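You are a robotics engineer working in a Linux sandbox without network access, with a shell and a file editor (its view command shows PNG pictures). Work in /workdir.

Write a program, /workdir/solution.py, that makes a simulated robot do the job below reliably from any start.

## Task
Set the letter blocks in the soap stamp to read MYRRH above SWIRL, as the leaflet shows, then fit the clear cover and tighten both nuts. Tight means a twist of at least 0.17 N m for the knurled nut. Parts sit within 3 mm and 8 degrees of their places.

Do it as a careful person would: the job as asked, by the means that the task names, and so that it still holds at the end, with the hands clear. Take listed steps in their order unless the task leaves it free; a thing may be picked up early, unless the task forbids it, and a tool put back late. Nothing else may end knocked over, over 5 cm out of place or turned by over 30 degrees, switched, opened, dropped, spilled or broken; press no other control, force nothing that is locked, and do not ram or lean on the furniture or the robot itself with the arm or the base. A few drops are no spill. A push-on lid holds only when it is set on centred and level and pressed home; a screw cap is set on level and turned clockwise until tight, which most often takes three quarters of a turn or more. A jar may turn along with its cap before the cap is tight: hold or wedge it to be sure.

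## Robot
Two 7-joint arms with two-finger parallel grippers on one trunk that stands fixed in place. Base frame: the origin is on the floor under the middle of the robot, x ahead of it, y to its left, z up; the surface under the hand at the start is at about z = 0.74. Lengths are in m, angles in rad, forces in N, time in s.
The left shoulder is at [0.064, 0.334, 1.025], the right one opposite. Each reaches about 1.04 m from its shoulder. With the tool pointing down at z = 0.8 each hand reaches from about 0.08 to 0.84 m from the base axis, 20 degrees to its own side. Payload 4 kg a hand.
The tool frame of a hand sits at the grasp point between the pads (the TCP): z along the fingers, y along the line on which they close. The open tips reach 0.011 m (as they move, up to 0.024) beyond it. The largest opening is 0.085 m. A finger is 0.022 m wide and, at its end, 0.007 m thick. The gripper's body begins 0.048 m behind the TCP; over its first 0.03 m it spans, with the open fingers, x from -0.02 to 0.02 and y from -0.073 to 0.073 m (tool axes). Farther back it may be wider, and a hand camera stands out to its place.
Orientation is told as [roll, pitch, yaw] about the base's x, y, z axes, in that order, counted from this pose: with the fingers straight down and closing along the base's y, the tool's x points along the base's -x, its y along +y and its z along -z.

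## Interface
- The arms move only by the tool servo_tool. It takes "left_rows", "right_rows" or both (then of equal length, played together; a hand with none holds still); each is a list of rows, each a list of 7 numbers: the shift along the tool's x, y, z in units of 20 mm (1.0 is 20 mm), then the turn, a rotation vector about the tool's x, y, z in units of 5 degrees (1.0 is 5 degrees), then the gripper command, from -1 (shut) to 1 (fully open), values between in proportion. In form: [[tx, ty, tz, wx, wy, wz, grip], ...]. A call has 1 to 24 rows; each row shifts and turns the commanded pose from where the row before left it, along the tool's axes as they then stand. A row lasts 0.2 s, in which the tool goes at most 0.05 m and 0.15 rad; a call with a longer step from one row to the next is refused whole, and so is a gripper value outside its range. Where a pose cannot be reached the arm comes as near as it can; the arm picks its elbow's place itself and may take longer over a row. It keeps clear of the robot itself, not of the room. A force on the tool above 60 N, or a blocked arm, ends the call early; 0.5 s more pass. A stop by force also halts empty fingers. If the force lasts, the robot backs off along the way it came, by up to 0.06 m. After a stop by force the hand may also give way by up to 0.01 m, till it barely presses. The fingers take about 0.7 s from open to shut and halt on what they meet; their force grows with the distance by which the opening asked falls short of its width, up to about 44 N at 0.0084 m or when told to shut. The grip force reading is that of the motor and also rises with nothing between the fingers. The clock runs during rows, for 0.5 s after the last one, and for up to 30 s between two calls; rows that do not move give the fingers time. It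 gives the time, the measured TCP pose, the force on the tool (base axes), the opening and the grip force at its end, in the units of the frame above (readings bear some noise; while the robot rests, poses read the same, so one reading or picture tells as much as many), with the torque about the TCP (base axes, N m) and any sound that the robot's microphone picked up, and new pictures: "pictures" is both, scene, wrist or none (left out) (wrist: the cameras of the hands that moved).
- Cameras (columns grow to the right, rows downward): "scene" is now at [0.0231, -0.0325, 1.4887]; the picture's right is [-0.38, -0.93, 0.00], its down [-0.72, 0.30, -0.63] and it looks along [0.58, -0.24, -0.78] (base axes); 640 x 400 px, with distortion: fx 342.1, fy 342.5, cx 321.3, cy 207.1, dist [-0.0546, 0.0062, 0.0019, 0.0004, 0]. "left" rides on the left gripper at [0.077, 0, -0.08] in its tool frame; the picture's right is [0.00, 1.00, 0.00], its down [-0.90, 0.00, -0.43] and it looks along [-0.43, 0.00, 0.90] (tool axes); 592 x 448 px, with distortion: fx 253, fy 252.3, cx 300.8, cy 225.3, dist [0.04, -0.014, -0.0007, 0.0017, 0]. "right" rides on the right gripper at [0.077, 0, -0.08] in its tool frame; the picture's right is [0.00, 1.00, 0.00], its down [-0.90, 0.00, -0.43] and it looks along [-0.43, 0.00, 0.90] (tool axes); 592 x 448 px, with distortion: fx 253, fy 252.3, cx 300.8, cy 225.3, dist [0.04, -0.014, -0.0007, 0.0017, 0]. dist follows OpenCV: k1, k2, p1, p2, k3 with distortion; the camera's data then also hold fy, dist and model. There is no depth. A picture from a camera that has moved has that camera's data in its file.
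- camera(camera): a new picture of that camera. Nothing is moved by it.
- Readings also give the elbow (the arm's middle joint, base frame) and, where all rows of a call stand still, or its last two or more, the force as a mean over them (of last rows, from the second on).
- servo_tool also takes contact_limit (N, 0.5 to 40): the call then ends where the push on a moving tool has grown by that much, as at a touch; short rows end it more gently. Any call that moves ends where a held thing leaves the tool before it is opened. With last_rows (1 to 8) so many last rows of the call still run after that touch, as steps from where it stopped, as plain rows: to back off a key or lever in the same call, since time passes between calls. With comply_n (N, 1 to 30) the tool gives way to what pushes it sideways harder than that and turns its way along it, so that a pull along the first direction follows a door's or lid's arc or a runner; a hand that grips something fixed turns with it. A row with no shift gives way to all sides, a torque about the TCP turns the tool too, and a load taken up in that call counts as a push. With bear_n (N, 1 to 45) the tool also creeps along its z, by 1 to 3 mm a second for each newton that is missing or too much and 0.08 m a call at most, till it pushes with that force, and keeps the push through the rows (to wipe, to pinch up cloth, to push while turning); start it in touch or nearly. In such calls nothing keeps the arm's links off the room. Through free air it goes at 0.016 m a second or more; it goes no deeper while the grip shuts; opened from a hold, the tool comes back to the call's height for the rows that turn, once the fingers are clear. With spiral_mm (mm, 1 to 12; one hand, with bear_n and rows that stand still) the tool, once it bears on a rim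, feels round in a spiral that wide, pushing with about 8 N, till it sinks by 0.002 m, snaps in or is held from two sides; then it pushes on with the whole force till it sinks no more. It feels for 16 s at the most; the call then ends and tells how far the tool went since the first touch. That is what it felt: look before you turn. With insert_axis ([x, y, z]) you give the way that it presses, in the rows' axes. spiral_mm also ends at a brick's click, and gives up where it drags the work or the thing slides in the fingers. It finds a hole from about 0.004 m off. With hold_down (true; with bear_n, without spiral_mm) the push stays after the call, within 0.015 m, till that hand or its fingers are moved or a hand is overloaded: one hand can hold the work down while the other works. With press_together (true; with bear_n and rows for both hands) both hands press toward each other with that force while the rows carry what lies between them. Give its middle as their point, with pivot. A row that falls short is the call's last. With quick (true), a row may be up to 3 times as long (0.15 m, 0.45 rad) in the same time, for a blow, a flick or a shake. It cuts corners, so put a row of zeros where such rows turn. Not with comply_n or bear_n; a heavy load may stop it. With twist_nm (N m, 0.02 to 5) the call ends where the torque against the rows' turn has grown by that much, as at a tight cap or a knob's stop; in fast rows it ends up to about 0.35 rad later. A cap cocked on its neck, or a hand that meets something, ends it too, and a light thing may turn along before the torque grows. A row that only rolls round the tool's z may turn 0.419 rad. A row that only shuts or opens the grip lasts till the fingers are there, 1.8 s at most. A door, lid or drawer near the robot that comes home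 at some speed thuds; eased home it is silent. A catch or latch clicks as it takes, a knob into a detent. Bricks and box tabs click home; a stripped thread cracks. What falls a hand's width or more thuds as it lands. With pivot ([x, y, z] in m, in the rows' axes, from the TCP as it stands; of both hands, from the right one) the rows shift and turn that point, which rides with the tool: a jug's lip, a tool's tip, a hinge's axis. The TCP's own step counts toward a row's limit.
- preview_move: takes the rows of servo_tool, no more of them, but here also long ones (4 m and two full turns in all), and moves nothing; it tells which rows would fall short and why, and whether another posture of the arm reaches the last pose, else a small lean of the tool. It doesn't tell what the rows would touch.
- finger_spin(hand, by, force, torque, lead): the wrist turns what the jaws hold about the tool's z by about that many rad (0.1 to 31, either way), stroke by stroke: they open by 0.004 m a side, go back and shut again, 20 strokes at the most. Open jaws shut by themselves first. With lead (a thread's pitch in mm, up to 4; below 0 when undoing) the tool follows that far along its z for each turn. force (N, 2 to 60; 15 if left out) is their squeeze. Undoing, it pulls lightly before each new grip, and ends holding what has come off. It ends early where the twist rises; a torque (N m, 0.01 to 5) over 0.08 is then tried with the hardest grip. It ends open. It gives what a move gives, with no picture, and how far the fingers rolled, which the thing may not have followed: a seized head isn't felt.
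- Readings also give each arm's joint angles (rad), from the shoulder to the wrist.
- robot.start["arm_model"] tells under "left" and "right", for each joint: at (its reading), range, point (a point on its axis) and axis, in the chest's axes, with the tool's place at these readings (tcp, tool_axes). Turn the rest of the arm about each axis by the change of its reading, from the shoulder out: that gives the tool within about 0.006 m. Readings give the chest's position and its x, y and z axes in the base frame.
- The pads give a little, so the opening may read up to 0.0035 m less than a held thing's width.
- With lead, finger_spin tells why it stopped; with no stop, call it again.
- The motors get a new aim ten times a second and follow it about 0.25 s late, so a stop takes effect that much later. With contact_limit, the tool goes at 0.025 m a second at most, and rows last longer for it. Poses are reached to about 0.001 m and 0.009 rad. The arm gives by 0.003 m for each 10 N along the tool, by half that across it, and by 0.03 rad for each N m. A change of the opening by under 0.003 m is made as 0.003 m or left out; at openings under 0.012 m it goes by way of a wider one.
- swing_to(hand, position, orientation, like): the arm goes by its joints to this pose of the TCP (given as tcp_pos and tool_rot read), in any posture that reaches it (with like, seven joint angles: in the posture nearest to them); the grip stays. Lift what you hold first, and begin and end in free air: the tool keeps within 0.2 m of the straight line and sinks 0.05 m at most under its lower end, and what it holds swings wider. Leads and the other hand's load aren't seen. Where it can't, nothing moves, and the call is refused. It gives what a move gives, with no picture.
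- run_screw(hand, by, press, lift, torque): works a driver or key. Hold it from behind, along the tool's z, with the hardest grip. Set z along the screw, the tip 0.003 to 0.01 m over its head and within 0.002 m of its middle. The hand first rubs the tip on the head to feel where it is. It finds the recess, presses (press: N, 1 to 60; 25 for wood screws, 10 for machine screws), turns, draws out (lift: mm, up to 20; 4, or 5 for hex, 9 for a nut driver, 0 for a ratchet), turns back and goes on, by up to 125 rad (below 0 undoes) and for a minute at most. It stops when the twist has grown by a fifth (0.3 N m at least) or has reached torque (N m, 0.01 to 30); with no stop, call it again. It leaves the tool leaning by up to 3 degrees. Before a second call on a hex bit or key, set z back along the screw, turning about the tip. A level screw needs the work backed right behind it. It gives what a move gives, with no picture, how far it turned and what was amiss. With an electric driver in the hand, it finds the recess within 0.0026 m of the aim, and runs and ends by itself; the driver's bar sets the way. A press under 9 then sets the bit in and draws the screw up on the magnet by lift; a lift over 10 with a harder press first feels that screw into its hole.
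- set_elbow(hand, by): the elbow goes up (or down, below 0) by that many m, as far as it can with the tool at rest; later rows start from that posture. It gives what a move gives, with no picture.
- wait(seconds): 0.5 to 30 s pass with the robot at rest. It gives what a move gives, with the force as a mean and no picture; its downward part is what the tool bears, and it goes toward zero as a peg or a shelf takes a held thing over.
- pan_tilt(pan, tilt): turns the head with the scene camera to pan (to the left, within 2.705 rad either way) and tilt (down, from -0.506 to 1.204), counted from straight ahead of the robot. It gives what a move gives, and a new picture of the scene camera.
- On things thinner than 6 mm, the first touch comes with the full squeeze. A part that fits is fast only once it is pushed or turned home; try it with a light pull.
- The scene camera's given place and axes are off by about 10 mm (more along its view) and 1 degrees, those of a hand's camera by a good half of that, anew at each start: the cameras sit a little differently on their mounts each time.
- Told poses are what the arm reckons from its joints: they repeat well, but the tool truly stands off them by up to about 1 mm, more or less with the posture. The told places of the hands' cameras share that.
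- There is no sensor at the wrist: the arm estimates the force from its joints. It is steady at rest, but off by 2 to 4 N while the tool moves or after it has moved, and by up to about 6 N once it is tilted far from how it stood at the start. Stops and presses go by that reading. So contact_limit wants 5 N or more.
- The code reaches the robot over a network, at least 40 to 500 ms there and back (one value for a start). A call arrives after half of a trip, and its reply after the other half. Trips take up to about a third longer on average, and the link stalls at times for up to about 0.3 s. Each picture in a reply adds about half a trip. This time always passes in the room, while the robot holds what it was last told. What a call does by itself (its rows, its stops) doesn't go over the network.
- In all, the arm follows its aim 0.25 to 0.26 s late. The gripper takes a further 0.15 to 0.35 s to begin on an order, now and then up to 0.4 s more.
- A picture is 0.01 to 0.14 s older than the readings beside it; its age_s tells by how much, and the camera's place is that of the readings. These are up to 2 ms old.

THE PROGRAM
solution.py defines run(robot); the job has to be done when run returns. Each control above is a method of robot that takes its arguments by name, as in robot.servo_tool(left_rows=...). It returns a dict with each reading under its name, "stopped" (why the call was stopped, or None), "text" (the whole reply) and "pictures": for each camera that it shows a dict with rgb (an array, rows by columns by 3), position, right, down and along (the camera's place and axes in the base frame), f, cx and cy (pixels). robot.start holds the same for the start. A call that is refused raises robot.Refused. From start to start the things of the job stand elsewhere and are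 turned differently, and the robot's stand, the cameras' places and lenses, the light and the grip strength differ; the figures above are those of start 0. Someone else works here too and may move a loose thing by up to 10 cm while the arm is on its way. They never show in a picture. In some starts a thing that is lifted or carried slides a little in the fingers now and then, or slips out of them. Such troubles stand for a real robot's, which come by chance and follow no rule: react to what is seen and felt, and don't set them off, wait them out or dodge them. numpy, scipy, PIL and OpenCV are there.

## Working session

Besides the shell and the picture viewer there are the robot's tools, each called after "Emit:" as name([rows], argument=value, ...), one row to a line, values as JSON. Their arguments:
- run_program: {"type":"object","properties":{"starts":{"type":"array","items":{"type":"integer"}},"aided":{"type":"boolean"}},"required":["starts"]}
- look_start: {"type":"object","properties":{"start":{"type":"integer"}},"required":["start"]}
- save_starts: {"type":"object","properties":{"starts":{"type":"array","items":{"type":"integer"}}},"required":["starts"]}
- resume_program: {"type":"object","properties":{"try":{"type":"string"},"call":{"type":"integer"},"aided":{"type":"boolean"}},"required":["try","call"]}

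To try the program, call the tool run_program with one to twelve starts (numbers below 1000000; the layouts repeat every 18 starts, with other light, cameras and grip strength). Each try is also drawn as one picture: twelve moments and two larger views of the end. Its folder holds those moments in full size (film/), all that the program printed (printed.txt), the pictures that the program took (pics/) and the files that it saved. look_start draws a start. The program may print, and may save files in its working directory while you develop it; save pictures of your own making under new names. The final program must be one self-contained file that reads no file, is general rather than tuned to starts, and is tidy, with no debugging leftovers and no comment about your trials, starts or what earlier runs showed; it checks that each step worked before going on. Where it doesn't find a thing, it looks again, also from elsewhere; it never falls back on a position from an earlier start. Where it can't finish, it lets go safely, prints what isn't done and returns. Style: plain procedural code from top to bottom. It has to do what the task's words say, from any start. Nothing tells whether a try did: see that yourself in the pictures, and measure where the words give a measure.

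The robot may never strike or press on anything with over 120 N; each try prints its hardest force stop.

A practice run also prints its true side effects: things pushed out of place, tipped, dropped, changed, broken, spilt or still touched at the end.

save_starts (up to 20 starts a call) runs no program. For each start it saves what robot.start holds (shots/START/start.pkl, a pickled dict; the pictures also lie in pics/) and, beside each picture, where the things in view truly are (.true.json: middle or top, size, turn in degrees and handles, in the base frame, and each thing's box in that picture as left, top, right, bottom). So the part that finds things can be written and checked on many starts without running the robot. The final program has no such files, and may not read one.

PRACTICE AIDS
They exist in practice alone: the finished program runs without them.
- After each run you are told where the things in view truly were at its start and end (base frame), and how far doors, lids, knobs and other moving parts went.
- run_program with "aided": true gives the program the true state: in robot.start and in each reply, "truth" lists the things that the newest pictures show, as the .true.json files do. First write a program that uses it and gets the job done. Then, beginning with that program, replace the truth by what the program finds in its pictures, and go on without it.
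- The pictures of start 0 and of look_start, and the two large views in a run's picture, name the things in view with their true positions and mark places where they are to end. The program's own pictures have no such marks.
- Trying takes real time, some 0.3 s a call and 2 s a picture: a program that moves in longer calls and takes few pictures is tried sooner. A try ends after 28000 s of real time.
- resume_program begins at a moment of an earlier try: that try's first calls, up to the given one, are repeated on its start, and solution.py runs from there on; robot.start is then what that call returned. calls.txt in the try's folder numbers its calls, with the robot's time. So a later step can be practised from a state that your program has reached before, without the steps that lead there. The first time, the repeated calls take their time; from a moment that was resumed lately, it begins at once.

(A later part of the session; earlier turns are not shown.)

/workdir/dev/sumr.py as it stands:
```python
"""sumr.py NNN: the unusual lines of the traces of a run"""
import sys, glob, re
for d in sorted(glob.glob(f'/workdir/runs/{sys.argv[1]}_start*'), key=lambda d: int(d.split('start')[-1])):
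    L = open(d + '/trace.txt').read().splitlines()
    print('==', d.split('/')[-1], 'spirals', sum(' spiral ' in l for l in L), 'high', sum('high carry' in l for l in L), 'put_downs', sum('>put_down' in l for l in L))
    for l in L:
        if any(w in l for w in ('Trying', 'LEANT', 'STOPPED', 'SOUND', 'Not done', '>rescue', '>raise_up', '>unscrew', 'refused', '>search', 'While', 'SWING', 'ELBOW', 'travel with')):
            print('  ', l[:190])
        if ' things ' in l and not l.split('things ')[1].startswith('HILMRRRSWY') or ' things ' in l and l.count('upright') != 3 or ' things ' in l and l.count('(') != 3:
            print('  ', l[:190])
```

Emit:
run_program(starts=[4018,4043,2045,2046,2032,4001,4010,4033,4048,4064,2012,2021])

```text
start 4018: the program ran to its end; ended at 1217 s after 361 calls; force stops 0; side effects: none; picture: runs/068_start4018/film.png
truly, at the start (base frame, m): stamp body middle [0.538, -0.408, 0.768], turned -90.0 degrees; letter m block middle [0.421, -0.211, 0.754], turned -12.0 degrees; letter y block middle [0.456, -0.539, 0.754], turned -124.0 degrees; letter r block middle [0.405, -0.727, 0.754], turned -15.0 degrees; letter r block middle [0.454, -0.432, 0.754], turned -84.0 degrees; letter h block middle [0.697, -0.243, 0.754], turned -39.0 degrees; letter s block middle [0.532, -0.719, 0.749], turned -57.0 degrees; letter w block middle [0.672, -0.638, 0.754], turned -43.0 degrees; letter i block middle [0.471, -0.111, 0.754], turned -46.0 degrees; letter r block middle [0.724, -0.668, 0.754], turned -72.0 degrees; letter l block middle [0.431, -0.322, 0.754], turned -95.0 degrees; stamp cover middle [0.646, -0.403, 0.755], turned -92.0 degrees; knurled nut middle [0.634, -0.054, 0.748], turned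 -70.0 degrees; knurled nut middle [0.689, -0.709, 0.748], turned -101.0 degrees; spacer ring middle [0.491, 0.013, 0.745], turned -90.0 degrees; spacer ring middle [0.496, 0.07, 0.745], turned -90.0 degrees
truly, at the end (base frame, m): stamp body middle [0.385, -0.22, 0.768], turned -90.0 degrees; letter m block middle [0.403, -0.187, 0.76], turned -90.0 degrees; letter y block middle [0.403, -0.204, 0.76], turned -90.0 degrees; letter r block middle [0.367, -0.236, 0.76], turned -90.0 degrees; letter r block middle [0.403, -0.22, 0.76], turned -90.0 degrees; letter h block middle [0.403, -0.253, 0.76], turned -90.0 degrees; letter s block middle [0.367, -0.187, 0.76], turned -90.0 degrees; letter w block middle [0.367, -0.204, 0.76], turned -90.0 degrees; letter i block middle [0.367, -0.22, 0.76], turned -90.0 degrees; letter r block middle [0.403, -0.236, 0.76], turned -90.0 degrees; letter l block middle [0.368, -0.253, 0.76], turned -90.0 degrees; stamp cover middle [0.385, -0.219, 0.79], turned -90.0 degrees; knurled nut middle [0.385, -0.162, 0.791], turned -73.0 degrees; knurled nut middle [0.385, -0.278, 0.791], turned 169.0 degrees; dish slat middle [0.508, 0.42, 0.744], turned -88.0 degrees; letter t block middle [0.551, -0.532, 0.759], turned -93.0 degrees
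1209 Done: the stamp reads MYRRH above SWIRL, the cover is on and both nuts are tight.

start 4043: the program ran to its end; ended at 1136 s after 363 calls; force stops 0; side effects: none; picture: runs/068_start4043/film.png
truly, at the start (base frame, m): stamp body middle [0.588, -0.3, 0.768], turned -90.0 degrees; letter m block middle [0.744, -0.122, 0.754], turned 21.0 degrees; letter y block middle [0.787, -0.312, 0.754], turned 67.0 degrees; letter r block middle [0.648, -0.295, 0.754], turned -9.0 degrees; letter r block middle [0.481, -0.298, 0.754], turned 63.0 degrees; letter h block middle [0.472, -0.091, 0.754], turned 177.0 degrees; letter s block middle [0.751, -0.474, 0.754], turned 2.0 degrees; letter w block middle [0.55, -0.621, 0.754], turned -32.0 degrees; letter i block middle [0.546, -0.46, 0.754], turned -147.0 degrees; letter r block middle [0.796, -0.252, 0.754], turned 152.0 degrees; letter l block middle [0.505, -0.181, 0.754], turned 100.0 degrees; stamp cover middle [0.713, -0.3, 0.755], turned -87.0 degrees; knurled nut middle [0.784, -0.168, 0.748], turned -74.0 degrees; knurled nut middle [0.552, -0.407, 0.748], turned -43.0 degrees; spacer ring middle [0.541, 0.113, 0.745], turned -90.0 degrees; letter u block middle [0.61, -0.482, 0.759], turned -90.0 degrees
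truly, at the end (base frame, m): stamp body middle [0.386, -0.219, 0.768], turned -90.0 degrees; letter m block middle [0.404, -0.186, 0.76], turned -90.0 degrees; letter y block middle [0.404, -0.202, 0.76], turned -90.0 degrees; letter r block middle [0.404, -0.218, 0.76], turned -90.0 degrees; letter r block middle [0.404, -0.235, 0.76], turned -90.0 degrees; letter h block middle [0.404, -0.251, 0.76], turned -90.0 degrees; letter s block middle [0.368, -0.186, 0.76], turned -90.0 degrees; letter w block middle [0.368, -0.202, 0.76], turned -90.0 degrees; letter i block middle [0.368, -0.218, 0.76], turned -90.0 degrees; letter r block middle [0.368, -0.235, 0.76], turned -90.0 degrees; letter l block middle [0.368, -0.251, 0.76], turned -90.0 degrees; stamp cover middle [0.387, -0.219, 0.79], turned -90.0 degrees; knurled nut middle [0.386, -0.277, 0.791], turned 130.0 degrees; knurled nut middle [0.386, -0.161, 0.791], turned -47.0 degrees; spacer ring middle [0.546, 0.17, 0.745], turned -90.0 degrees; letter t block middle [0.61, -0.436, 0.759], turned -90.0 degrees
323 Trying again to set W in socket 7: the fingers did not close on the part as they should.
1128 Done: the stamp reads MYRRH above SWIRL, the cover is on and both nuts are tight.

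start 2045: the program ran to its end; ended at 1123 s after 367 calls; force stops 0; side effects: none; picture: runs/068_start2045/film.png
truly, at the start (base frame, m): stamp body middle [0.588, -0.3, 0.768], turned -90.0 degrees; letter m block middle [0.744, -0.122, 0.754], turned 21.0 degrees; letter y block middle [0.787, -0.312, 0.754], turned 67.0 degrees; letter r block middle [0.648, -0.295, 0.754], turned -9.0 degrees; letter r block middle [0.481, -0.298, 0.754], turned 63.0 degrees; letter h block middle [0.472, -0.091, 0.754], turned 177.0 degrees; letter s block middle [0.751, -0.474, 0.754], turned 2.0 degrees; letter w block middle [0.55, -0.621, 0.754], turned -32.0 degrees; letter i block middle [0.546, -0.46, 0.754], turned -147.0 degrees; letter r block middle [0.796, -0.252, 0.754], turned 152.0 degrees; letter l block middle [0.505, -0.181, 0.754], turned 100.0 degrees; stamp cover middle [0.713, -0.3, 0.755], turned -87.0 degrees; knurled nut middle [0.784, -0.168, 0.748], turned -74.0 degrees; knurled nut middle [0.552, -0.407, 0.748], turned -43.0 degrees; letter t block middle [0.61, -0.436, 0.759], turned -90.0 degrees; letter u block middle [0.61, -0.482, 0.759], turned -90.0 degrees
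truly, at the end (base frame, m): stamp body middle [0.385, -0.221, 0.768], turned -90.0 degrees; letter m block middle [0.403, -0.188, 0.76], turned -90.0 degrees; letter y block middle [0.403, -0.205, 0.76], turned -90.0 degrees; letter r block middle [0.403, -0.221, 0.76], turned -90.0 degrees; letter r block middle [0.403, -0.238, 0.76], turned -90.0 degrees; letter h block middle [0.403, -0.254, 0.76], turned -90.0 degrees; letter s block middle [0.367, -0.189, 0.76], turned -90.0 degrees; letter w block middle [0.367, -0.205, 0.76], turned -90.0 degrees; letter i block middle [0.367, -0.222, 0.76], turned -90.0 degrees; letter r block middle [0.367, -0.238, 0.76], turned -90.0 degrees; letter l block middle [0.367, -0.254, 0.76], turned -90.0 degrees; stamp cover middle [0.385, -0.221, 0.79], turned -90.0 degrees; knurled nut middle [0.385, -0.279, 0.791], turned 134.0 degrees; knurled nut middle [0.385, -0.163, 0.791], turned -46.0 degrees; letter t block middle [0.61, -0.436, 0.759], turned -90.0 degrees; spacer ring middle [0.546, 0.17, 0.745], turned -90.0 degrees
334 Trying again to set W in socket 7: the part slipped out of the fingers.
1115 Done: the stamp reads MYRRH above SWIRL, the cover is on and both nuts are tight.

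start 2046: the program ran to its end; ended at 1021 s after 319 calls; force stops 0; side effects: none; picture: runs/068_start2046/film.png
truly, at the start (base frame, m): stamp body middle [0.437, -0.246, 0.768], turned 141.0 degrees; letter m block middle [0.46, -0.078, 0.754], turned 164.0 degrees; letter y block middle [0.591, -0.595, 0.754], turned 87.0 degrees; letter r block middle [0.609, -0.167, 0.754], turned 164.0 degrees; letter r block middle [0.571, -0.637, 0.754], turned -77.0 degrees; letter h block middle [0.521, 0.076, 0.754], turned -120.0 degrees; letter s block middle [0.464, -0.543, 0.754], turned 67.0 degrees; letter w block middle [0.488, -0.348, 0.754], turned -166.0 degrees; letter i block middle [0.682, -0.173, 0.754], turned 156.0 degrees; letter r block middle [0.666, -0.463, 0.754], turned 66.0 degrees; letter l block middle [0.513, -0.093, 0.754], turned 15.0 degrees; stamp cover middle [0.64, -0.26, 0.755], turned 18.0 degrees; knurled nut middle [0.691, -0.116, 0.748], turned 64.0 degrees; knurled nut middle [0.713, -0.447, 0.748], turned -63.0 degrees; letter n block middle [0.56, -0.068, 0.759], turned -90.0 degrees; letter o block middle [0.56, -0.114, 0.759], turned -90.0 degrees
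truly, at the end (base frame, m): stamp body middle [0.385, -0.22, 0.768], turned -90.0 degrees; letter m block middle [0.403, -0.187, 0.76], turned -90.0 degrees; letter y block middle [0.403, -0.204, 0.76], turned -90.0 degrees; letter r block middle [0.403, -0.22, 0.76], turned -90.0 degrees; letter r block middle [0.368, -0.236, 0.76], turned -90.0 degrees; letter h block middle [0.403, -0.253, 0.76], turned -90.0 degrees; letter s block middle [0.367, -0.187, 0.76], turned -90.0 degrees; letter w block middle [0.368, -0.203, 0.76], turned -90.0 degrees; letter i block middle [0.368, -0.219, 0.76], turned -90.0 degrees; letter r block middle [0.403, -0.237, 0.76], turned -90.0 degrees; letter l block middle [0.367, -0.253, 0.76], turned -91.0 degrees; stamp cover middle [0.386, -0.22, 0.79], turned 90.0 degrees; knurled nut middle [0.385, -0.162, 0.791], turned 64.0 degrees; knurled nut middle [0.385, -0.278, 0.791], turned 108.0 degrees; spacer ring middle [0.496, 0.22, 0.745], turned -90.0 degrees; letter u block middle [0.56, -0.432, 0.759], turned -90.0 degrees
141 Trying again to set R in socket 3: the fingers did not close on the part as they should.
1013 Done: the stamp reads MYRRH above SWIRL, the cover is on and both nuts are tight.

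start 2032: the program ran to its end; ended at 1090 s after 351 calls; force stops 0; side effects: none; picture: runs/068_start2032/film.png
truly, at the start (base frame, m): stamp body middle [0.579, -0.259, 0.768], turned -97.0 degrees; letter m block middle [0.551, -0.098, 0.754], turned 48.0 degrees; letter y block middle [0.558, -0.477, 0.754], turned 76.0 degrees; letter r block middle [0.635, -0.613, 0.754], turned 110.0 degrees; letter r block middle [0.477, -0.304, 0.754], turned -29.0 degrees; letter h block middle [0.721, -0.014, 0.754], turned 82.0 degrees; letter s block middle [0.487, -0.486, 0.754], turned 84.0 degrees; letter w block middle [0.425, -0.351, 0.754], turned -106.0 degrees; letter i block middle [0.751, -0.457, 0.754], turned 85.0 degrees; letter r block middle [0.497, -0.233, 0.754], turned 162.0 degrees; letter l block middle [0.738, -0.053, 0.754], turned -167.0 degrees; stamp cover middle [0.714, -0.26, 0.755], turned -94.0 degrees; knurled nut middle [0.739, -0.121, 0.748], turned -96.0 degrees; knurled nut middle [0.685, -0.606, 0.748], turned -66.0 degrees; letter n block middle [0.61, -0.068, 0.759], turned -90.0 degrees; letter o block middle [0.61, -0.114, 0.759], turned -90.0 degrees
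truly, at the end (base frame, m): stamp body middle [0.385, -0.219, 0.768], turned -90.0 degrees; letter m block middle [0.403, -0.186, 0.76], turned -90.0 degrees; letter y block middle [0.403, -0.203, 0.76], turned -90.0 degrees; letter r block middle [0.368, -0.236, 0.76], turned -90.0 degrees; letter r block middle [0.403, -0.235, 0.76], turned -90.0 degrees; letter h block middle [0.403, -0.252, 0.76], turned -90.0 degrees; letter s block middle [0.367, -0.186, 0.76], turned -90.0 degrees; letter w block middle [0.367, -0.203, 0.76], turned -90.0 degrees; letter i block middle [0.367, -0.219, 0.76], turned -90.0 degrees; letter r block middle [0.403, -0.219, 0.76], turned -90.0 degrees; letter l block middle [0.367, -0.252, 0.76], turned -90.0 degrees; stamp cover middle [0.385, -0.219, 0.79], turned -90.0 degrees; knurled nut middle [0.385, -0.161, 0.791], turned 180.0 degrees; knurled nut middle [0.385, -0.277, 0.791], turned 99.0 degrees; spacer ring middle [0.546, 0.22, 0.745], turned -90.0 degrees; spacer ring middle [0.541, 0.163, 0.745], turned -90.0 degrees
355 Trying again to set L in socket 10: the fingers did not close on the part as they should.
496 Trying again to tighten nut 1: the part slipped out of the fingers.
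1082 Done: the stamp reads MYRRH above SWIRL, the cover is on and both nuts are tight.

start 4001: the program ran to its end; ended at 1124 s after 340 calls; force stops 0; side effects: none; picture: runs/068_start4001/film.png
truly, at the start (base frame, m): stamp body middle [0.617, -0.432, 0.768], turned -21.0 degrees; letter m block middle [0.5, -0.124, 0.754], turned 118.0 degrees; letter y block middle [0.478, -0.671, 0.754], turned 57.0 degrees; letter r block middle [0.782, -0.546, 0.754], turned -7.0 degrees; letter r block middle [0.751, -0.375, 0.754], turned -14.0 degrees; letter h block middle [0.726, -0.268, 0.754], turned -163.0 degrees; letter s block middle [0.565, -0.749, 0.754], turned 135.0 degrees; letter w block middle [0.703, -0.755, 0.754], turned 6.0 degrees; letter i block middle [0.768, -0.284, 0.754], turned 131.0 degrees; letter r block middle [0.445, -0.362, 0.754], turned -34.0 degrees; letter l block middle [0.609, -0.041, 0.754], turned 79.0 degrees; stamp cover middle [0.426, -0.221, 0.755], turned -25.0 degrees; knurled nut middle [0.555, -0.035, 0.748], turned -35.0 degrees; knurled nut middle [0.451, -0.552, 0.748], turned -102.0 degrees; spacer ring middle [0.541, 0.013, 0.745], turned -90.0 degrees; spacer ring middle [0.546, 0.07, 0.745], turned -90.0 degrees
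truly, at the end (base frame, m): stamp body middle [0.384, -0.221, 0.768], turned 90.0 degrees; letter m block middle [0.402, -0.189, 0.76], turned -90.0 degrees; letter y block middle [0.402, -0.205, 0.76], turned -90.0 degrees; letter r block middle [0.366, -0.237, 0.76], turned -90.0 degrees; letter r block middle [0.402, -0.221, 0.76], turned -90.0 degrees; letter h block middle [0.402, -0.254, 0.76], turned -90.0 degrees; letter s block middle [0.366, -0.188, 0.76], turned -90.0 degrees; letter w block middle [0.366, -0.205, 0.76], turned -90.0 degrees; letter i block middle [0.366, -0.221, 0.76], turned -90.0 degrees; letter r block middle [0.402, -0.238, 0.76], turned -90.0 degrees; letter l block middle [0.366, -0.254, 0.76], turned -90.0 degrees; stamp cover middle [0.384, -0.22, 0.79], turned 90.0 degrees; knurled nut middle [0.384, -0.163, 0.791], turned -32.0 degrees; knurled nut middle [0.384, -0.279, 0.791], turned 82.0 degrees; dish slat middle [0.558, 0.42, 0.744], turned -88.0 degrees; letter t block middle [0.61, -0.536, 0.759], turned -90.0 degrees
1115 Done: the stamp reads MYRRH above SWIRL, the cover is on and both nuts are tight.

start 4010: the program ran to its end; ended at 1061 s after 343 calls; force stops 0; side effects: none; picture: runs/068_start4010/film.png
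truly, at the start (base frame, m): stamp body middle [0.486, -0.232, 0.768], turned 51.0 degrees; letter m block middle [0.511, -0.337, 0.754], turned -25.0 degrees; letter y block middle [0.548, -0.359, 0.754], turned -12.0 degrees; letter r block middle [0.535, -0.455, 0.754], turned 54.0 degrees; letter r block middle [0.788, -0.597, 0.754], turned 171.0 degrees; letter h block middle [0.72, -0.244, 0.754], turned -160.0 degrees; letter s block middle [0.521, -0.616, 0.754], turned 53.0 degrees; letter w block middle [0.739, -0.674, 0.754], turned 23.0 degrees; letter i block middle [0.674, -0.009, 0.754], turned -65.0 degrees; letter r block middle [0.509, -0.671, 0.754], turned -128.0 degrees; letter l block middle [0.719, -0.07, 0.754], turned 8.0 degrees; stamp cover middle [0.669, -0.353, 0.755], turned 144.0 degrees; knurled nut middle [0.784, -0.382, 0.748], turned 73.0 degrees; knurled nut middle [0.729, -0.542, 0.748], turned -152.0 degrees; letter u block middle [0.61, -0.532, 0.759], turned -90.0 degrees; letter t block middle [0.61, -0.486, 0.759], turned -90.0 degrees
truly, at the end (base frame, m): stamp body middle [0.386, -0.219, 0.768], turned 90.0 degrees; letter m block middle [0.404, -0.186, 0.76], turned -90.0 degrees; letter y block middle [0.404, -0.202, 0.76], turned -90.0 degrees; letter r block middle [0.404, -0.219, 0.76], turned -90.0 degrees; letter r block middle [0.368, -0.236, 0.76], turned -90.0 degrees; letter h block middle [0.404, -0.252, 0.76], turned -90.0 degrees; letter s block middle [0.368, -0.186, 0.76], turned -90.0 degrees; letter w block middle [0.368, -0.203, 0.76], turned -90.0 degrees; letter i block middle [0.368, -0.219, 0.76], turned -90.0 degrees; letter r block middle [0.404, -0.235, 0.76], turned -90.0 degrees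; letter l block middle [0.368, -0.252, 0.76], turned -90.0 degrees; stamp cover middle [0.386, -0.219, 0.79], turned -90.0 degrees; knurled nut middle [0.386, -0.161, 0.791], turned 104.0 degrees; knurled nut middle [0.386, -0.277, 0.791], turned 21.0 degrees; letter t block middle [0.61, -0.486, 0.759], turned -90.0 degrees; dowelled rail middle [0.628, 0.27, 0.799], turned -90.0 degrees
1054 Done: the stamp reads MYRRH above SWIRL, the cover is on and both nuts are tight.

start 4033: the program ran to its end; ended at 1101 s after 350 calls; force stops 0; side effects: none; picture: runs/068_start4033/film.png
truly, at the start (base frame, m): stamp body middle [0.468, -0.24, 0.768], turned 95.0 degrees; letter m block middle [0.56, -0.121, 0.754], turned 136.0 degrees; letter y block middle [0.685, -0.684, 0.754], turned 77.0 degrees; letter r block middle [0.719, -0.559, 0.754], turned -5.0 degrees; letter r block middle [0.601, -0.336, 0.754], turned -168.0 degrees; letter h block middle [0.73, -0.046, 0.754], turned 128.0 degrees; letter s block middle [0.822, -0.54, 0.754], turned 93.0 degrees; letter w block middle [0.533, -0.379, 0.754], turned 51.0 degrees; letter i block middle [0.759, -0.182, 0.754], turned -97.0 degrees; letter r block middle [0.534, -0.561, 0.754], turned -149.0 degrees; letter l block middle [0.758, -0.117, 0.754], turned 105.0 degrees; stamp cover middle [0.705, -0.277, 0.755], turned -1.0 degrees; knurled nut middle [0.731, -0.402, 0.748], turned -133.0 degrees; knurled nut middle [0.513, -0.61, 0.748], turned -62.0 degrees; letter n block middle [0.61, -0.118, 0.759], turned -90.0 degrees; letter o block middle [0.61, -0.164, 0.759], turned -90.0 degrees
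truly, at the end (base frame, m): stamp body middle [0.386, -0.219, 0.768], turned 90.0 degrees; letter m block middle [0.404, -0.186, 0.76], turned -90.0 degrees; letter y block middle [0.404, -0.203, 0.76], turned -90.0 degrees; letter r block middle [0.368, -0.236, 0.76], turned -90.0 degrees; letter r block middle [0.404, -0.22, 0.76], turned -90.0 degrees; letter h block middle [0.404, -0.253, 0.76], turned -90.0 degrees; letter s block middle [0.368, -0.187, 0.76], turned -90.0 degrees; letter w block middle [0.368, -0.203, 0.76], turned -90.0 degrees; letter i block middle [0.368, -0.219, 0.76], turned -90.0 degrees; letter r block middle [0.404, -0.236, 0.76], turned -90.0 degrees; letter l block middle [0.368, -0.252, 0.76], turned -90.0 degrees; stamp cover middle [0.386, -0.219, 0.79], turned -90.0 degrees; knurled nut middle [0.386, -0.161, 0.791], turned -135.0 degrees; knurled nut middle [0.386, -0.277, 0.791], turned 109.0 degrees; spacer ring middle [0.546, 0.17, 0.745], turned -90.0 degrees; letter t block middle [0.61, -0.436, 0.759], turned -90.0 degrees
1093 Done: the stamp reads MYRRH above SWIRL, the cover is on and both nuts are tight.

start 4048: the program ran to its end; ended at 1264 s after 382 calls; force stops 0; side effects: none; picture: runs/068_start4048/film.png
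truly, at the start (base frame, m): stamp body middle [0.579, -0.259, 0.768], turned -97.0 degrees; letter m block middle [0.551, -0.098, 0.754], turned 48.0 degrees; letter y block middle [0.558, -0.477, 0.754], turned 76.0 degrees; letter r block middle [0.635, -0.613, 0.754], turned 110.0 degrees; letter r block middle [0.477, -0.304, 0.754], turned -29.0 degrees; letter h block middle [0.721, -0.014, 0.754], turned 82.0 degrees; letter s block middle [0.487, -0.486, 0.754], turned 84.0 degrees; letter w block middle [0.425, -0.351, 0.754], turned -106.0 degrees; letter i block middle [0.751, -0.457, 0.754], turned 85.0 degrees; letter r block middle [0.497, -0.233, 0.754], turned 162.0 degrees; letter l block middle [0.738, -0.053, 0.754], turned -167.0 degrees; stamp cover middle [0.714, -0.26, 0.755], turned -94.0 degrees; knurled nut middle [0.739, -0.121, 0.748], turned -96.0 degrees; knurled nut middle [0.685, -0.606, 0.748], turned -66.0 degrees; letter u block middle [0.61, -0.432, 0.759], turned -90.0 degrees; letter t block middle [0.61, -0.386, 0.759], turned -90.0 degrees
truly, at the end (base frame, m): stamp body middle [0.385, -0.22, 0.768], turned -90.0 degrees; letter m block middle [0.403, -0.187, 0.76], turned -90.0 degrees; letter y block middle [0.403, -0.203, 0.76], turned -90.0 degrees; letter r block middle [0.367, -0.236, 0.76], turned -90.0 degrees; letter r block middle [0.403, -0.236, 0.76], turned -90.0 degrees; letter h block middle [0.403, -0.252, 0.76], turned -90.0 degrees; letter s block middle [0.366, -0.187, 0.76], turned -90.0 degrees; letter w block middle [0.367, -0.204, 0.76], turned -90.0 degrees; letter i block middle [0.367, -0.22, 0.76], turned -90.0 degrees; letter r block middle [0.403, -0.219, 0.76], turned -90.0 degrees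; letter l block middle [0.367, -0.253, 0.76], turned -90.0 degrees; stamp cover middle [0.386, -0.22, 0.79], turned -90.0 degrees; knurled nut middle [0.384, -0.162, 0.791], turned -100.0 degrees; knurled nut middle [0.385, -0.278, 0.791], turned 106.0 degrees; spacer ring middle [0.546, 0.22, 0.745], turned -90.0 degrees; spacer ring middle [0.541, 0.163, 0.745], turned -90.0 degrees
100 Trying again to set M in socket 1: the fingers did not close on the part as they should.
124 Trying again to set M in socket 1: the part slipped out of the fingers.
1256 Done: the stamp reads MYRRH above SWIRL, the cover is on and both nuts are tight.

start 4064: the program ran to its end; ended at 1146 s after 343 calls; force stops 0; side effects: none; picture: runs/068_start4064/film.png
truly, at the start (base frame, m): stamp body middle [0.486, -0.232, 0.768], turned 51.0 degrees; letter m block middle [0.511, -0.337, 0.754], turned -25.0 degrees; letter y block middle [0.548, -0.359, 0.754], turned -12.0 degrees; letter r block middle [0.535, -0.455, 0.754], turned 54.0 degrees; letter r block middle [0.788, -0.598, 0.754], turned 171.0 degrees; letter h block middle [0.72, -0.244, 0.754], turned -160.0 degrees; letter s block middle [0.521, -0.616, 0.754], turned 53.0 degrees; letter w block middle [0.739, -0.674, 0.754], turned 23.0 degrees; letter i block middle [0.674, -0.009, 0.754], turned -65.0 degrees; letter r block middle [0.508, -0.671, 0.754], turned -128.0 degrees; letter l block middle [0.719, -0.07, 0.754], turned 8.0 degrees; stamp cover middle [0.669, -0.353, 0.755], turned 144.0 degrees; knurled nut middle [0.784, -0.382, 0.748], turned 73.0 degrees; knurled nut middle [0.729, -0.542, 0.748], turned -152.0 degrees; letter u block middle [0.61, -0.532, 0.759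], turned -90.0 degrees; spacer ring middle [0.541, 0.063, 0.745], turned -90.0 degrees
truly, at the end (base frame, m): stamp body middle [0.385, -0.22, 0.768], turned 90.0 degrees; letter m block middle [0.403, -0.188, 0.76], turned -90.0 degrees; letter y block middle [0.403, -0.204, 0.76], turned -90.0 degrees; letter r block middle [0.404, -0.221, 0.76], turned -90.0 degrees; letter r block middle [0.367, -0.237, 0.76], turned -90.0 degrees; letter h block middle [0.403, -0.253, 0.76], turned -90.0 degrees; letter s block middle [0.367, -0.187, 0.76], turned -91.0 degrees; letter w block middle [0.367, -0.204, 0.76], turned -90.0 degrees; letter i block middle [0.367, -0.22, 0.76], turned -91.0 degrees; letter r block middle [0.403, -0.237, 0.76], turned -90.0 degrees; letter l block middle [0.367, -0.253, 0.76], turned -90.0 degrees; stamp cover middle [0.385, -0.221, 0.79], turned -90.0 degrees; knurled nut middle [0.386, -0.162, 0.791], turned 101.0 degrees; knurled nut middle [0.385, -0.278, 0.791], turned 25.0 degrees; letter t block middle [0.61, -0.486, 0.759], turned -90.0 degrees; dowelled rail middle [0.628, 0.27, 0.799], turned -90.0 degrees
1138 Done: the stamp reads MYRRH above SWIRL, the cover is on and both nuts are tight.

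start 2012: the program ran to its end; ended at 1059 s after 332 calls; force stops 0; side effects: none; picture: runs/068_start2012/film.png
truly, at the start (base frame, m): stamp body middle [0.486, -0.232, 0.768], turned 51.0 degrees; letter m block middle [0.511, -0.337, 0.754], turned -25.0 degrees; letter y block middle [0.548, -0.359, 0.754], turned -12.0 degrees; letter r block middle [0.535, -0.455, 0.754], turned 54.0 degrees; letter r block middle [0.788, -0.597, 0.754], turned 171.0 degrees; letter h block middle [0.72, -0.244, 0.754], turned -160.0 degrees; letter s block middle [0.521, -0.616, 0.754], turned 53.0 degrees; letter w block middle [0.739, -0.674, 0.754], turned 23.0 degrees; letter i block middle [0.674, -0.009, 0.754], turned -65.0 degrees; letter r block middle [0.509, -0.671, 0.754], turned -128.0 degrees; letter l block middle [0.719, -0.07, 0.754], turned 8.0 degrees; stamp cover middle [0.669, -0.353, 0.755], turned 144.0 degrees; knurled nut middle [0.784, -0.382, 0.748], turned 73.0 degrees; knurled nut middle [0.729, -0.542, 0.748], turned -152.0 degrees; letter t block middle [0.61, -0.486, 0.759], turned -90.0 degrees; letter u block middle [0.61, -0.532, 0.759], turned -90.0 degrees
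truly, at the end (base frame, m): stamp body middle [0.386, -0.219, 0.768], turned 90.0 degrees; letter m block middle [0.404, -0.187, 0.76], turned -90.0 degrees; letter y block middle [0.404, -0.202, 0.76], turned -90.0 degrees; letter r block middle [0.404, -0.22, 0.76], turned -90.0 degrees; letter r block middle [0.368, -0.236, 0.76], turned -90.0 degrees; letter h block middle [0.404, -0.252, 0.76], turned -90.0 degrees; letter s block middle [0.368, -0.186, 0.76], turned -90.0 degrees; letter w block middle [0.368, -0.202, 0.76], turned -90.0 degrees; letter i block middle [0.368, -0.219, 0.76], turned -90.0 degrees; letter r block middle [0.404, -0.236, 0.76], turned -90.0 degrees; letter l block middle [0.368, -0.252, 0.76], turned -90.0 degrees; stamp cover middle [0.386, -0.219, 0.79], turned -90.0 degrees; knurled nut middle [0.386, -0.161, 0.791], turned 98.0 degrees; knurled nut middle [0.386, -0.277, 0.791], turned 24.0 degrees; letter t block middle [0.61, -0.486, 0.759], turned -90.0 degrees; dowelled rail middle [0.628, 0.27, 0.799], turned -90.0 degrees
1050 Done: the stamp reads MYRRH above SWIRL, the cover is on and both nuts are tight.

start 2021: the program ran to its end; ended at 1162 s after 357 calls; force stops 0; side effects: none; picture: runs/068_start2021/film.png
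truly, at the start (base frame, m): stamp body middle [0.617, -0.432, 0.768], turned -21.0 degrees; letter m block middle [0.5, -0.124, 0.754], turned 118.0 degrees; letter y block middle [0.478, -0.671, 0.754], turned 57.0 degrees; letter r block middle [0.782, -0.546, 0.754], turned -7.0 degrees; letter r block middle [0.751, -0.375, 0.754], turned -14.0 degrees; letter h block middle [0.726, -0.268, 0.754], turned -163.0 degrees; letter s block middle [0.565, -0.749, 0.754], turned 135.0 degrees; letter w block middle [0.703, -0.755, 0.754], turned 6.0 degrees; letter i block middle [0.768, -0.284, 0.754], turned 131.0 degrees; letter r block middle [0.445, -0.362, 0.754], turned -34.0 degrees; letter l block middle [0.609, -0.041, 0.754], turned 79.0 degrees; stamp cover middle [0.426, -0.221, 0.755], turned -25.0 degrees; knurled nut middle [0.555, -0.035, 0.748], turned -35.0 degrees; knurled nut middle [0.451, -0.552, 0.748], turned -102.0 degrees; spacer ring middle [0.541, 0.013, 0.745], turned -90.0 degrees; spacer ring middle [0.546, 0.07, 0.745], turned -90.0 degrees
truly, at the end (base frame, m): stamp body middle [0.386, -0.22, 0.768], turned 90.0 degrees; letter m block middle [0.403, -0.187, 0.76], turned -90.0 degrees; letter y block middle [0.403, -0.203, 0.76], turned -90.0 degrees; letter r block middle [0.368, -0.236, 0.76], turned -90.0 degrees; letter r block middle [0.403, -0.22, 0.76], turned -90.0 degrees; letter h block middle [0.404, -0.253, 0.76], turned -90.0 degrees; letter s block middle [0.368, -0.187, 0.76], turned -90.0 degrees; letter w block middle [0.368, -0.203, 0.76], turned -90.0 degrees; letter i block middle [0.368, -0.22, 0.76], turned -90.0 degrees; letter r block middle [0.403, -0.236, 0.76], turned -90.0 degrees; letter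 l block middle [0.368, -0.253, 0.76], turned -90.0 degrees; stamp cover middle [0.385, -0.22, 0.79], turned 90.0 degrees; knurled nut middle [0.386, -0.162, 0.791], turned -98.0 degrees; knurled nut middle [0.386, -0.278, 0.791], turned 80.0 degrees; dish slat middle [0.558, 0.42, 0.744], turned -88.0 degrees; letter t block middle [0.61, -0.536, 0.759], turned -90.0 degrees
312 Trying again to set W in socket 7: the fingers did not close on the part as they should.
1153 Done: the stamp reads MYRRH above SWIRL, the cover is on and both nuts are tight.
```

```bash
cd /workdir; python3 dev/sumr.py 068 | cut -c1-190 | head -90
```

```text
== 068_start2012 spirals 1 high 0 put_downs 5
== 068_start2021 spirals 2 high 0 put_downs 5
     312.1 Trying again to set W in socket 7: the fingers did not close on the part as they should.
     316.8 >search ('find_stamp', array([ 0.617, -0.432,  0.758]))
== 068_start2032 spirals 2 high 0 put_downs 4
     355.4 Trying again to set L in socket 10: the fingers did not close on the part as they should.
     359.5 >search ('find_stamp', array([ 0.58 , -0.258,  0.758]))
     493.1 STOPPED stopped in row 10 (right hand): the held thing left the tool; the commanded pose is now the measured one [0.4529, -0.2963, 0.8142]
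     495.7 Trying again to tighten nut 1: the part slipped out of the fingers.
     502.4 >search ('find_stamp', array([ 0.385, -0.22 ,  0.758]))
== 068_start2045 spirals 2 high 0 put_downs 6
     329.2 STOPPED stopped in row 22 (right hand): the held thing left the tool; the commanded pose is now the measured one [0.5405, -0.3123, 0.8109]
     334.0 Trying again to set W in socket 7: the part slipped out of the fingers.
     338.8 >search ('find_stamp', array([ 0.59 , -0.299,  0.758]))
== 068_start2046 spirals 0 high 0 put_downs 2
     141.1 Trying again to set R in socket 3: the fingers did not close on the part as they should.
     146.4 >search ('find_stamp', array([ 0.435, -0.245,  0.758]))
     155.1 >rescue ('block', array([ 0.608, -0.167,  0.768]))
     160.1 >rescue ('block', array([ 0.608, -0.167,  0.768]))
     161.9 >rescue ('block', array([ 0.608, -0.167,  0.768]))
     163.7 >search ('gather', array([ 0.608, -0.167,  0.768]))
== 068_start4001 spirals 0 high 0 put_downs 5
== 068_start4010 spirals 0 high 0 put_downs 6
== 068_start4018 spirals 1 high 0 put_downs 6
      77.2 things HILMRRRWY AENOTU [('nut', 'upright'), ('cover', 'upright'), ('nut', 'upright'), ('block', 'face')]
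      77.2 >raise_up block  face [ 0.5278 -0.7223  0.749 ] -149 s0.97
     128.0 >raise_up block  face [ 0.4066 -0.5202  0.749 ] 89 s0.98
== 068_start4033 spirals 0 high 0 put_downs 6
== 068_start4043 spirals 1 high 0 put_downs 6
     323.0 Trying again to set W in socket 7: the fingers did not close on the part as they should.
     336.1 >search ('find_stamp', array([ 0.588, -0.3  ,  0.758]))
== 068_start4048 spirals 3 high 0 put_downs 6
      99.5 Trying again to set M in socket 1: the fingers did not close on the part as they should.
     105.0 >search ('find_stamp', array([ 0.58 , -0.259,  0.758]))
     122.1 STOPPED stopped in row 6 (right hand): the held thing left the tool; the commanded pose is now the measured one [0.5532, -0.0586, 0.8006]
     123.9 Trying again to set M in socket 1: the part slipped out of the fingers.
     129.2 >search ('find_stamp', array([ 0.58 , -0.258,  0.758]))
     134.6 >raise_up block  face [ 0.5184 -0.0548  0.749 ] -177 s0.98
     162.0 >raise_up block  face [ 0.5056 -0.1004  0.749 ] -90 s0.98
== 068_start4064 spirals 0 high 0 put_downs 6
```

```bash
cd /workdir; for k in 4043 2046 2032 4048 2021; do echo == $k; grep -B3 -A7 "did not close" runs/068_start$k/trace.txt | grep -E ">take|did not|>search" | cut -c1-150; done
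```

```text
== 4043
  303.5 >take block W upright [ 0.5504 -0.6212  0.7685] -31 s0.93 turn 0.00 lean 0.00 room 0.021
  323.0 Trying again to set W in socket 7: the fingers did not close on the part as they should.
  336.1 >search ('find_stamp', array([ 0.588, -0.3  ,  0.758]))
  342.7 >take block W upright [ 0.5444 -0.5258  0.7685] -31 s0.97 turn 3.14 lean 0.00 room 0.024
== 2046
  132.1 >take block R upright [ 0.6085 -0.1667  0.7685] 164 s0.96 turn 0.00 lean 0.00 room 0.014
  141.1 Trying again to set R in socket 3: the fingers did not close on the part as they should.
  146.4 >search ('find_stamp', array([ 0.435, -0.245,  0.758]))
== 2032
  344.1 >take block L upright [ 0.7377 -0.0534  0.7685] -167 s0.96 turn 0.00 lean 0.20 room 0.030
  355.4 Trying again to set L in socket 10: the fingers did not close on the part as they should.
  359.5 >search ('find_stamp', array([ 0.58 , -0.258,  0.758]))
  366.9 >take block L upright [0.7807 0.0175 0.7685] -165 s0.94 turn 0.00 lean 0.35 room 0.038
== 4048
   75.2 >take block M upright [ 0.5521 -0.0976  0.7685] 47 s0.96 turn 3.14 lean 0.00 room 0.019
   99.5 Trying again to set M in socket 1: the fingers did not close on the part as they should.
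  105.0 >search ('find_stamp', array([ 0.58 , -0.259,  0.758]))
  110.7 >take block M upright [ 0.5568 -0.0282  0.7685] 46 s0.96 turn 3.14 lean 0.00 room 0.009
== 2021
  302.1 >take block W upright [ 0.5452 -0.5599  0.7685] 0 s0.95 turn 3.14 lean 0.00 room 0.032
  312.1 Trying again to set W in socket 7: the fingers did not close on the part as they should.
  316.8 >search ('find_stamp', array([ 0.617, -0.432,  0.758]))
  321.6 >take block W upright [ 0.5008 -0.602   0.7685] 0 s0.93 turn 3.14 lean 0.00 room 0.036
```

```bash
cd /workdir; cat src/p2.py
```

```text
# ---------------------------------------------------------------- pictures

def aim_view(view, errors):
    """The view with the camera where it truly is, given these errors of its told place."""
    position, axes = view["told"]
    turn = Rotation.from_rotvec(errors[3:6]).as_matrix()
    return {**view, "position": position + state.camera_offset + axes @ errors[:3] - errors[6] * UP,
            "axes": axes @ turn}


def make_view(picture, blinds):
    """A picture with its camera and the solids that block its sight; the bare table is 1 in each colour."""
    told_axes = np.stack([picture["right"], picture["down"], picture["along"]], 1)
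    view = aim_view({"rgb": picture["rgb"].astype(np.float32), "blinds": blinds,
                     "told": (np.array(picture["position"]), Rotation.from_matrix(told_axes).as_matrix()),
                     "focal": np.array([picture["f"], picture["fy"]]),
                     "centre": np.array([picture["cx"], picture["cy"]]),
                     "dist": np.array(picture["dist"], float)}, state.errors)
    pixels = project(view, plane_grid(0.24, 0.42, 0.004) + [0.55, -0.3, TABLE]).reshape(-1, 2)
    pixels = pixels[in_picture(view, pixels)].astype(int)
    colours = view["rgb"][pixels[:, 1], pixels[:, 0]] if len(pixels) > 200 else view["rgb"].reshape(-1, 3)
    light = colours.mean(1).clip(1)
    # The first view shows mostly bare table, which tells the colour cast.
    if state.cast is None:
        state.cast = np.median(colours / light[:, None], axis=0)
    grey = (np.ptp(colours / state.cast, axis=1) < 0.25 * light) & (light > 0.5 * np.percentile(light, 80))
    view["rgb"] /= np.median(colours[grey] if grey.any() else colours, axis=0).clip(1)
    return view


def look():
    """A view from the right hand, along with where the tool's reading puts the camera's mount."""
    picture = state.robot.camera(camera="right")["pictures"]["right"]
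    blinds = [to_base(tool_place(), solid) for solid in finger_solids(opening())]
    if flat_distance(tool_place("left")[0], tool_place()[0]) < 0.2:
        blinds += [to_base(tool_place("left"), solid) for solid in finger_solids(opening("left"))]
    if state.load:
        solids = [to_base(tool_place(), solid) for solid in state.load.solids]
        blinds += solids[:1] if state.load.thing.kind == "cover" else solids
    return {**make_view(picture, blinds), "mount": to_base(tool_place(), CAMERA_MOUNT) + height_error()}


def project(view, points):
    local = (np.asarray(points) - view["position"]) @ view["axes"]
    depth = np.maximum(local[..., 2], 0.005)
    x, y = local[..., 0] / depth, local[..., 1] / depth
    k1, k2, p1, p2, k3 = view["dist"]
    r2 = np.minimum(x * x + y * y, 3.0)
    radial = 1 + r2 * (k1 + r2 * (k2 + r2 * k3))
    bent = np.stack([x * radial + 2 * p1 * x * y + p2 * (r2 + 2 * x * x),
                     y * radial + 2 * p2 * x * y + p1 * (r2 + 2 * y * y)], -1)
    return bent * view["focal"] + view["centre"]


def on_level(view, pixel, z):
    """Where the ray through this pixel meets the level z."""
    bent = (np.asarray(pixel, float) - view["centre"]) / view["focal"]
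    straight = cv2.undistortPoints(bent.reshape(1, 1, 2), np.eye(3), view["dist"]).ravel()
    ray = view["axes"] @ np.r_[straight, 1.0]
    return view["position"] + ray * (z - view["position"][2]) / min(ray[2], -0.05)


def in_picture(view, pixels, margin=2):
    rows, columns = view["rgb"].shape[:2]
    return ((pixels >= margin) & (pixels <= np.array([columns, rows]) - 1 - margin)).all(-1)


def sample(image, pixels):
    return map_coordinates(image, [pixels[..., 1], pixels[..., 0]], order=1, mode="nearest")


def plane_grid(half_length, half_width, cell):
    """Points of the local x-y plane, as the pixels of a picture with x to the right and y up."""
    columns, rows = round(half_length / cell), round(half_width / cell)
    x, y = np.meshgrid(np.arange(-columns, columns + 1), np.arange(rows, -rows - 1, -1))
    return np.stack([x, y, 0 * x], -1) * cell


def remap(image, pixels):
    return cv2.remap(image, pixels.astype(np.float32), None, cv2.INTER_LINEAR)


def rectify(view, image, points):
    return remap(image, project(view, points))


def smooth(image, sigma):
    return cv2.GaussianBlur(image.astype(np.float32), (0, 0), sigma)


def closed(image, size):
    """The image with its dark gaps, up to this many pixels wide, filled in."""
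    return cv2.morphologyEx(image, cv2.MORPH_CLOSE, np.ones((size, size), np.uint8))


def tealness(view):
    red, green, blue = cv2.split(view["rgb"])
    return smooth((green + blue) / 2 - red, 0.7)


def materials(view):
    """For each material, how much each pixel looks like it, from 0 to 1."""
    if "materials" not in view:
        red, green, blue = cv2.split(smooth(view["rgb"], 0.8))
        light = (red + green + blue) / 3
        warm, ruddy = (red - blue) / (light + 0.1), (red - green) / (light + 0.1)
        grey = ramp(-np.abs(warm), -0.09, -0.05) * ramp(light, 0.45, 0.6) + 1e-3
        relative = light * smooth(grey, 18) / smooth(grey * light, 18).clip(1e-4)
        around = closed(np.minimum(light, 1.1), 61) + 1e-3
        wood = ramp(ruddy, 0.12, 0.3) * ramp(warm, 0.2, 0.4)
        sallow = ramp(warm - 1.2 * ruddy, 0.03, 0.09) * ramp(warm, 0.07, 0.15) * ramp(light, 0.2, 0.3)
        bright = ramp(relative, 1.1, 1.21) * ramp(warm, -0.18, -0.13)
        neutral = ramp(-np.maximum(np.abs(warm), np.abs(ruddy)), -0.2, -0.12)
        view["materials"] = {
            "teal": ramp(-warm, 0.15, 0.35) * ramp(light, 0.1, 0.2),
            "wood": wood,
            "cream": closed(np.maximum(sallow, bright) * ramp(-ruddy, -0.16, -0.1), 9),
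            "dark": ramp(-light / around, -0.7, -0.6) * neutral,
            "dim": ramp(-light / around, -0.84, -0.76) * neutral,
            "darkness": -np.log(view["rgb"].mean(2) + 0.15)}
    return view["materials"]


def ramp(values, low, high):
    return ((values - low) / (high - low)).clip(0, 1)


def finger_solids(width):
    """Convex pieces, in the tool frame, that enclose the fingers."""
    tip, inner = tip_reach(width), width / 2
    pad = box((-0.0115, 0.0115), (inner, inner + 0.009), (tip - 0.038, tip))
    link = np.vstack([box((-0.016, 0.016), (inner, inner + 0.024), (tip - 0.05, tip - 0.033)),
                      box((-0.02, 0.02), (0.003, 0.075), (-0.06,))])
    return [pad, link, pad * [1, -1, 1], link * [1, -1, 1]]


def solids_mask(view, solids, grow=0):
    """The pixels that these convex solids cover."""
    mask = np.zeros(view["rgb"].shape[:2], np.uint8)
    for solid in solids:
        corners = np.round(project(view, solid).clip(-3000, 3000) * 8).astype(np.int32)
        cv2.fillConvexPoly(mask, cv2.convexHull(corners), 1, shift=3)
    return cv2.dilate(mask, np.ones((2 * grow + 1,) * 2, np.uint8))


def hidden_mask(view, solids=()):
    """The pixels behind the fingers, their load or these solids."""
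    return solids_mask(view, view["blinds"], 4) | solids_mask(view, solids, 2)


# ---------------------------------------------------------------- fitting outlines to edges

def polygon_marks(corners, spacing, gap=0.0):
    """Points along a closed polygon, gap away from its corners, and its direction at each."""
    points, directions = [], []
    for first, second in zip(corners, np.roll(corners, -1, axis=0)):
        length = np.linalg.norm(second - first)
        count = max(1, round((length - 2 * gap) / spacing))
        along = gap + (np.arange(count) + 0.5) / count * (length - 2 * gap)
        points.append(first + along[:, None] * (second - first) / length)
        directions.append(np.tile((second - first) / length, (count, 1)))
    return np.vstack(points), np.vstack(directions)


def rectangle(length, width):
    return np.array([[1, 1, 0], [-1, 1, 0], [-1, -1, 0], [1, -1, 0]]) * [length / 2, width / 2, 0]


def join_marks(marks):
    return tuple(np.vstack(part) for part in zip(*marks))


def find_edges(view, image, place, marks, reach, hidden, least_step):
    """For each visible mark, the steepest rise toward its left within reach pixels.

    Gives the marks that have one, its pixel and the normal there, and how many were visible.
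    """
    points, directions = marks
    pixels = project(view, to_base(place, points))
    tangents = project(view, to_base(place, points + 1e-4 * directions)) - pixels
    normals = tangents[:, ::-1] * [1, -1] / np.linalg.norm(tangents, axis=1, keepdims=True).clip(1e-9)
    visible = in_picture(view, pixels, reach + 2) & (sample(hidden, pixels) == 0)
    offsets = np.arange(-reach - 0.75, reach + 0.76, 0.25)
    profiles = sample(image, pixels[:, None] + offsets[:, None] * normals[:, None])
    slopes = profiles[:, 6:] - profiles[:, :-6]
    best = slopes.argmax(1)
    found = visible & (best > 0) & (best < slopes.shape[1] - 1) & (slopes.max(1) > least_step)
    near = np.abs(np.arange(slopes.shape[1]) - best[:, None]) <= 4
    weights = (slopes - 0.7 * slopes.max(1, keepdims=True)).clip(0) * near + 1e-12
    shifts = weights @ offsets[3:-3] / weights.sum(1)
    seen = pixels + shifts[:, None] * normals
    return (points[found], seen[found], normals[found]), int(visible.sum())


def edge_errors(view, place, edges):
    points, seen, normals = edges
    return ((project(view, to_base(place, points)) - seen) * normals).sum(1)


def solve(errors, guess, scale=0.4):
    return least_squares(errors, guess, loss="soft_l1", f_scale=scale, x_scale="jac", max_nfev=30).x


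# ---------------------------------------------------------------- the stamp body

def block_solids(place):
    head = box((-HEAD_LENGTH / 2, HEAD_LENGTH / 2), (-HEAD_WIDTH / 2, HEAD_WIDTH / 2), (0, -HEAD_HEIGHT))
    shank = box((-SHANK_LENGTH / 2, SHANK_LENGTH / 2), (-SHANK_WIDTH / 2, SHANK_WIDTH / 2),
                (-HEAD_HEIGHT, -SHANK_END))
    return [to_base(place, head), to_base(place, shank)]


def seat_place(body, slot):
    return to_base(body, SOCKETS[slot] + HEAD_HEIGHT * UP), body[1]


def cover_place(body):
    return raised(body, COVER_SEAT)


def nut_place(body, end, height=NUT_SEAT):
    return to_base(body, STUDS[end] + height * UP), body[1]


def body_marks():
    socket = rectangle(SOCKET_LENGTH, SOCKET_WIDTH)[::-1]
    marks = [polygon_marks(socket + SOCKETS[slot], 2.5 * MM, 1.5 * MM)
             for slot in range(len(TEXT)) if slot not in state.filled]
    return join_marks(marks + [polygon_marks(rectangle(BODY_LENGTH, BODY_WIDTH), 3 * MM, 3 * MM)])


def body_slab(body, depth):
    return to_base(body, box((-BODY_LENGTH / 2, BODY_LENGTH / 2), (-BODY_WIDTH / 2, BODY_WIDTH / 2), (0, -depth)))


def stud_solids(body):
    parts = drum(7.5 * MM, (0, COLLAR_HEIGHT), 12), drum(3 * MM, (COLLAR_HEIGHT, STUD_HEIGHT), 8)
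    return [to_base(body, stud + part) for stud in STUDS for part in parts]


def body_solids(body):
    """What stands up from the body's top face and cannot be seen through."""
    solids = [block_solids(seat_place(body, slot))[0] for slot in state.filled] + stud_solids(body)
    if state.covered:
        solids.append(cover_solids(cover_place(body))[0])
    return solids + [nut_solids(nut_place(body, end))[0] for end in state.nutted]


def fit_body(view, guess):
    """Refines the body's place on its edges. Gives the place, the share that fits, and the edges."""
    teal, marks = tealness(view), body_marks()
    values = np.r_[guess[0], heading(guess[1][:, 0])]
    height_weight = 1e5 if state.calibrated else 1.0
    for reach in (5, 3, 2, 1.5):
        body = level_place(*values)
        hidden = hidden_mask(view, body_solids(body))
        edges, visible = find_edges(view, teal, body, marks, reach, hidden, 0.02)
        if len(edges[0]) < 30:
            return guess, 0.0, edges
        values = solve(lambda v: np.r_[edge_errors(view, level_place(*v), edges),
                                       height_weight * (v[2] - guess[0][2])], values)
    body = level_place(*values)
    return body, (np.abs(edge_errors(view, body, edges)) < 0.8).sum() / visible, edges
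```

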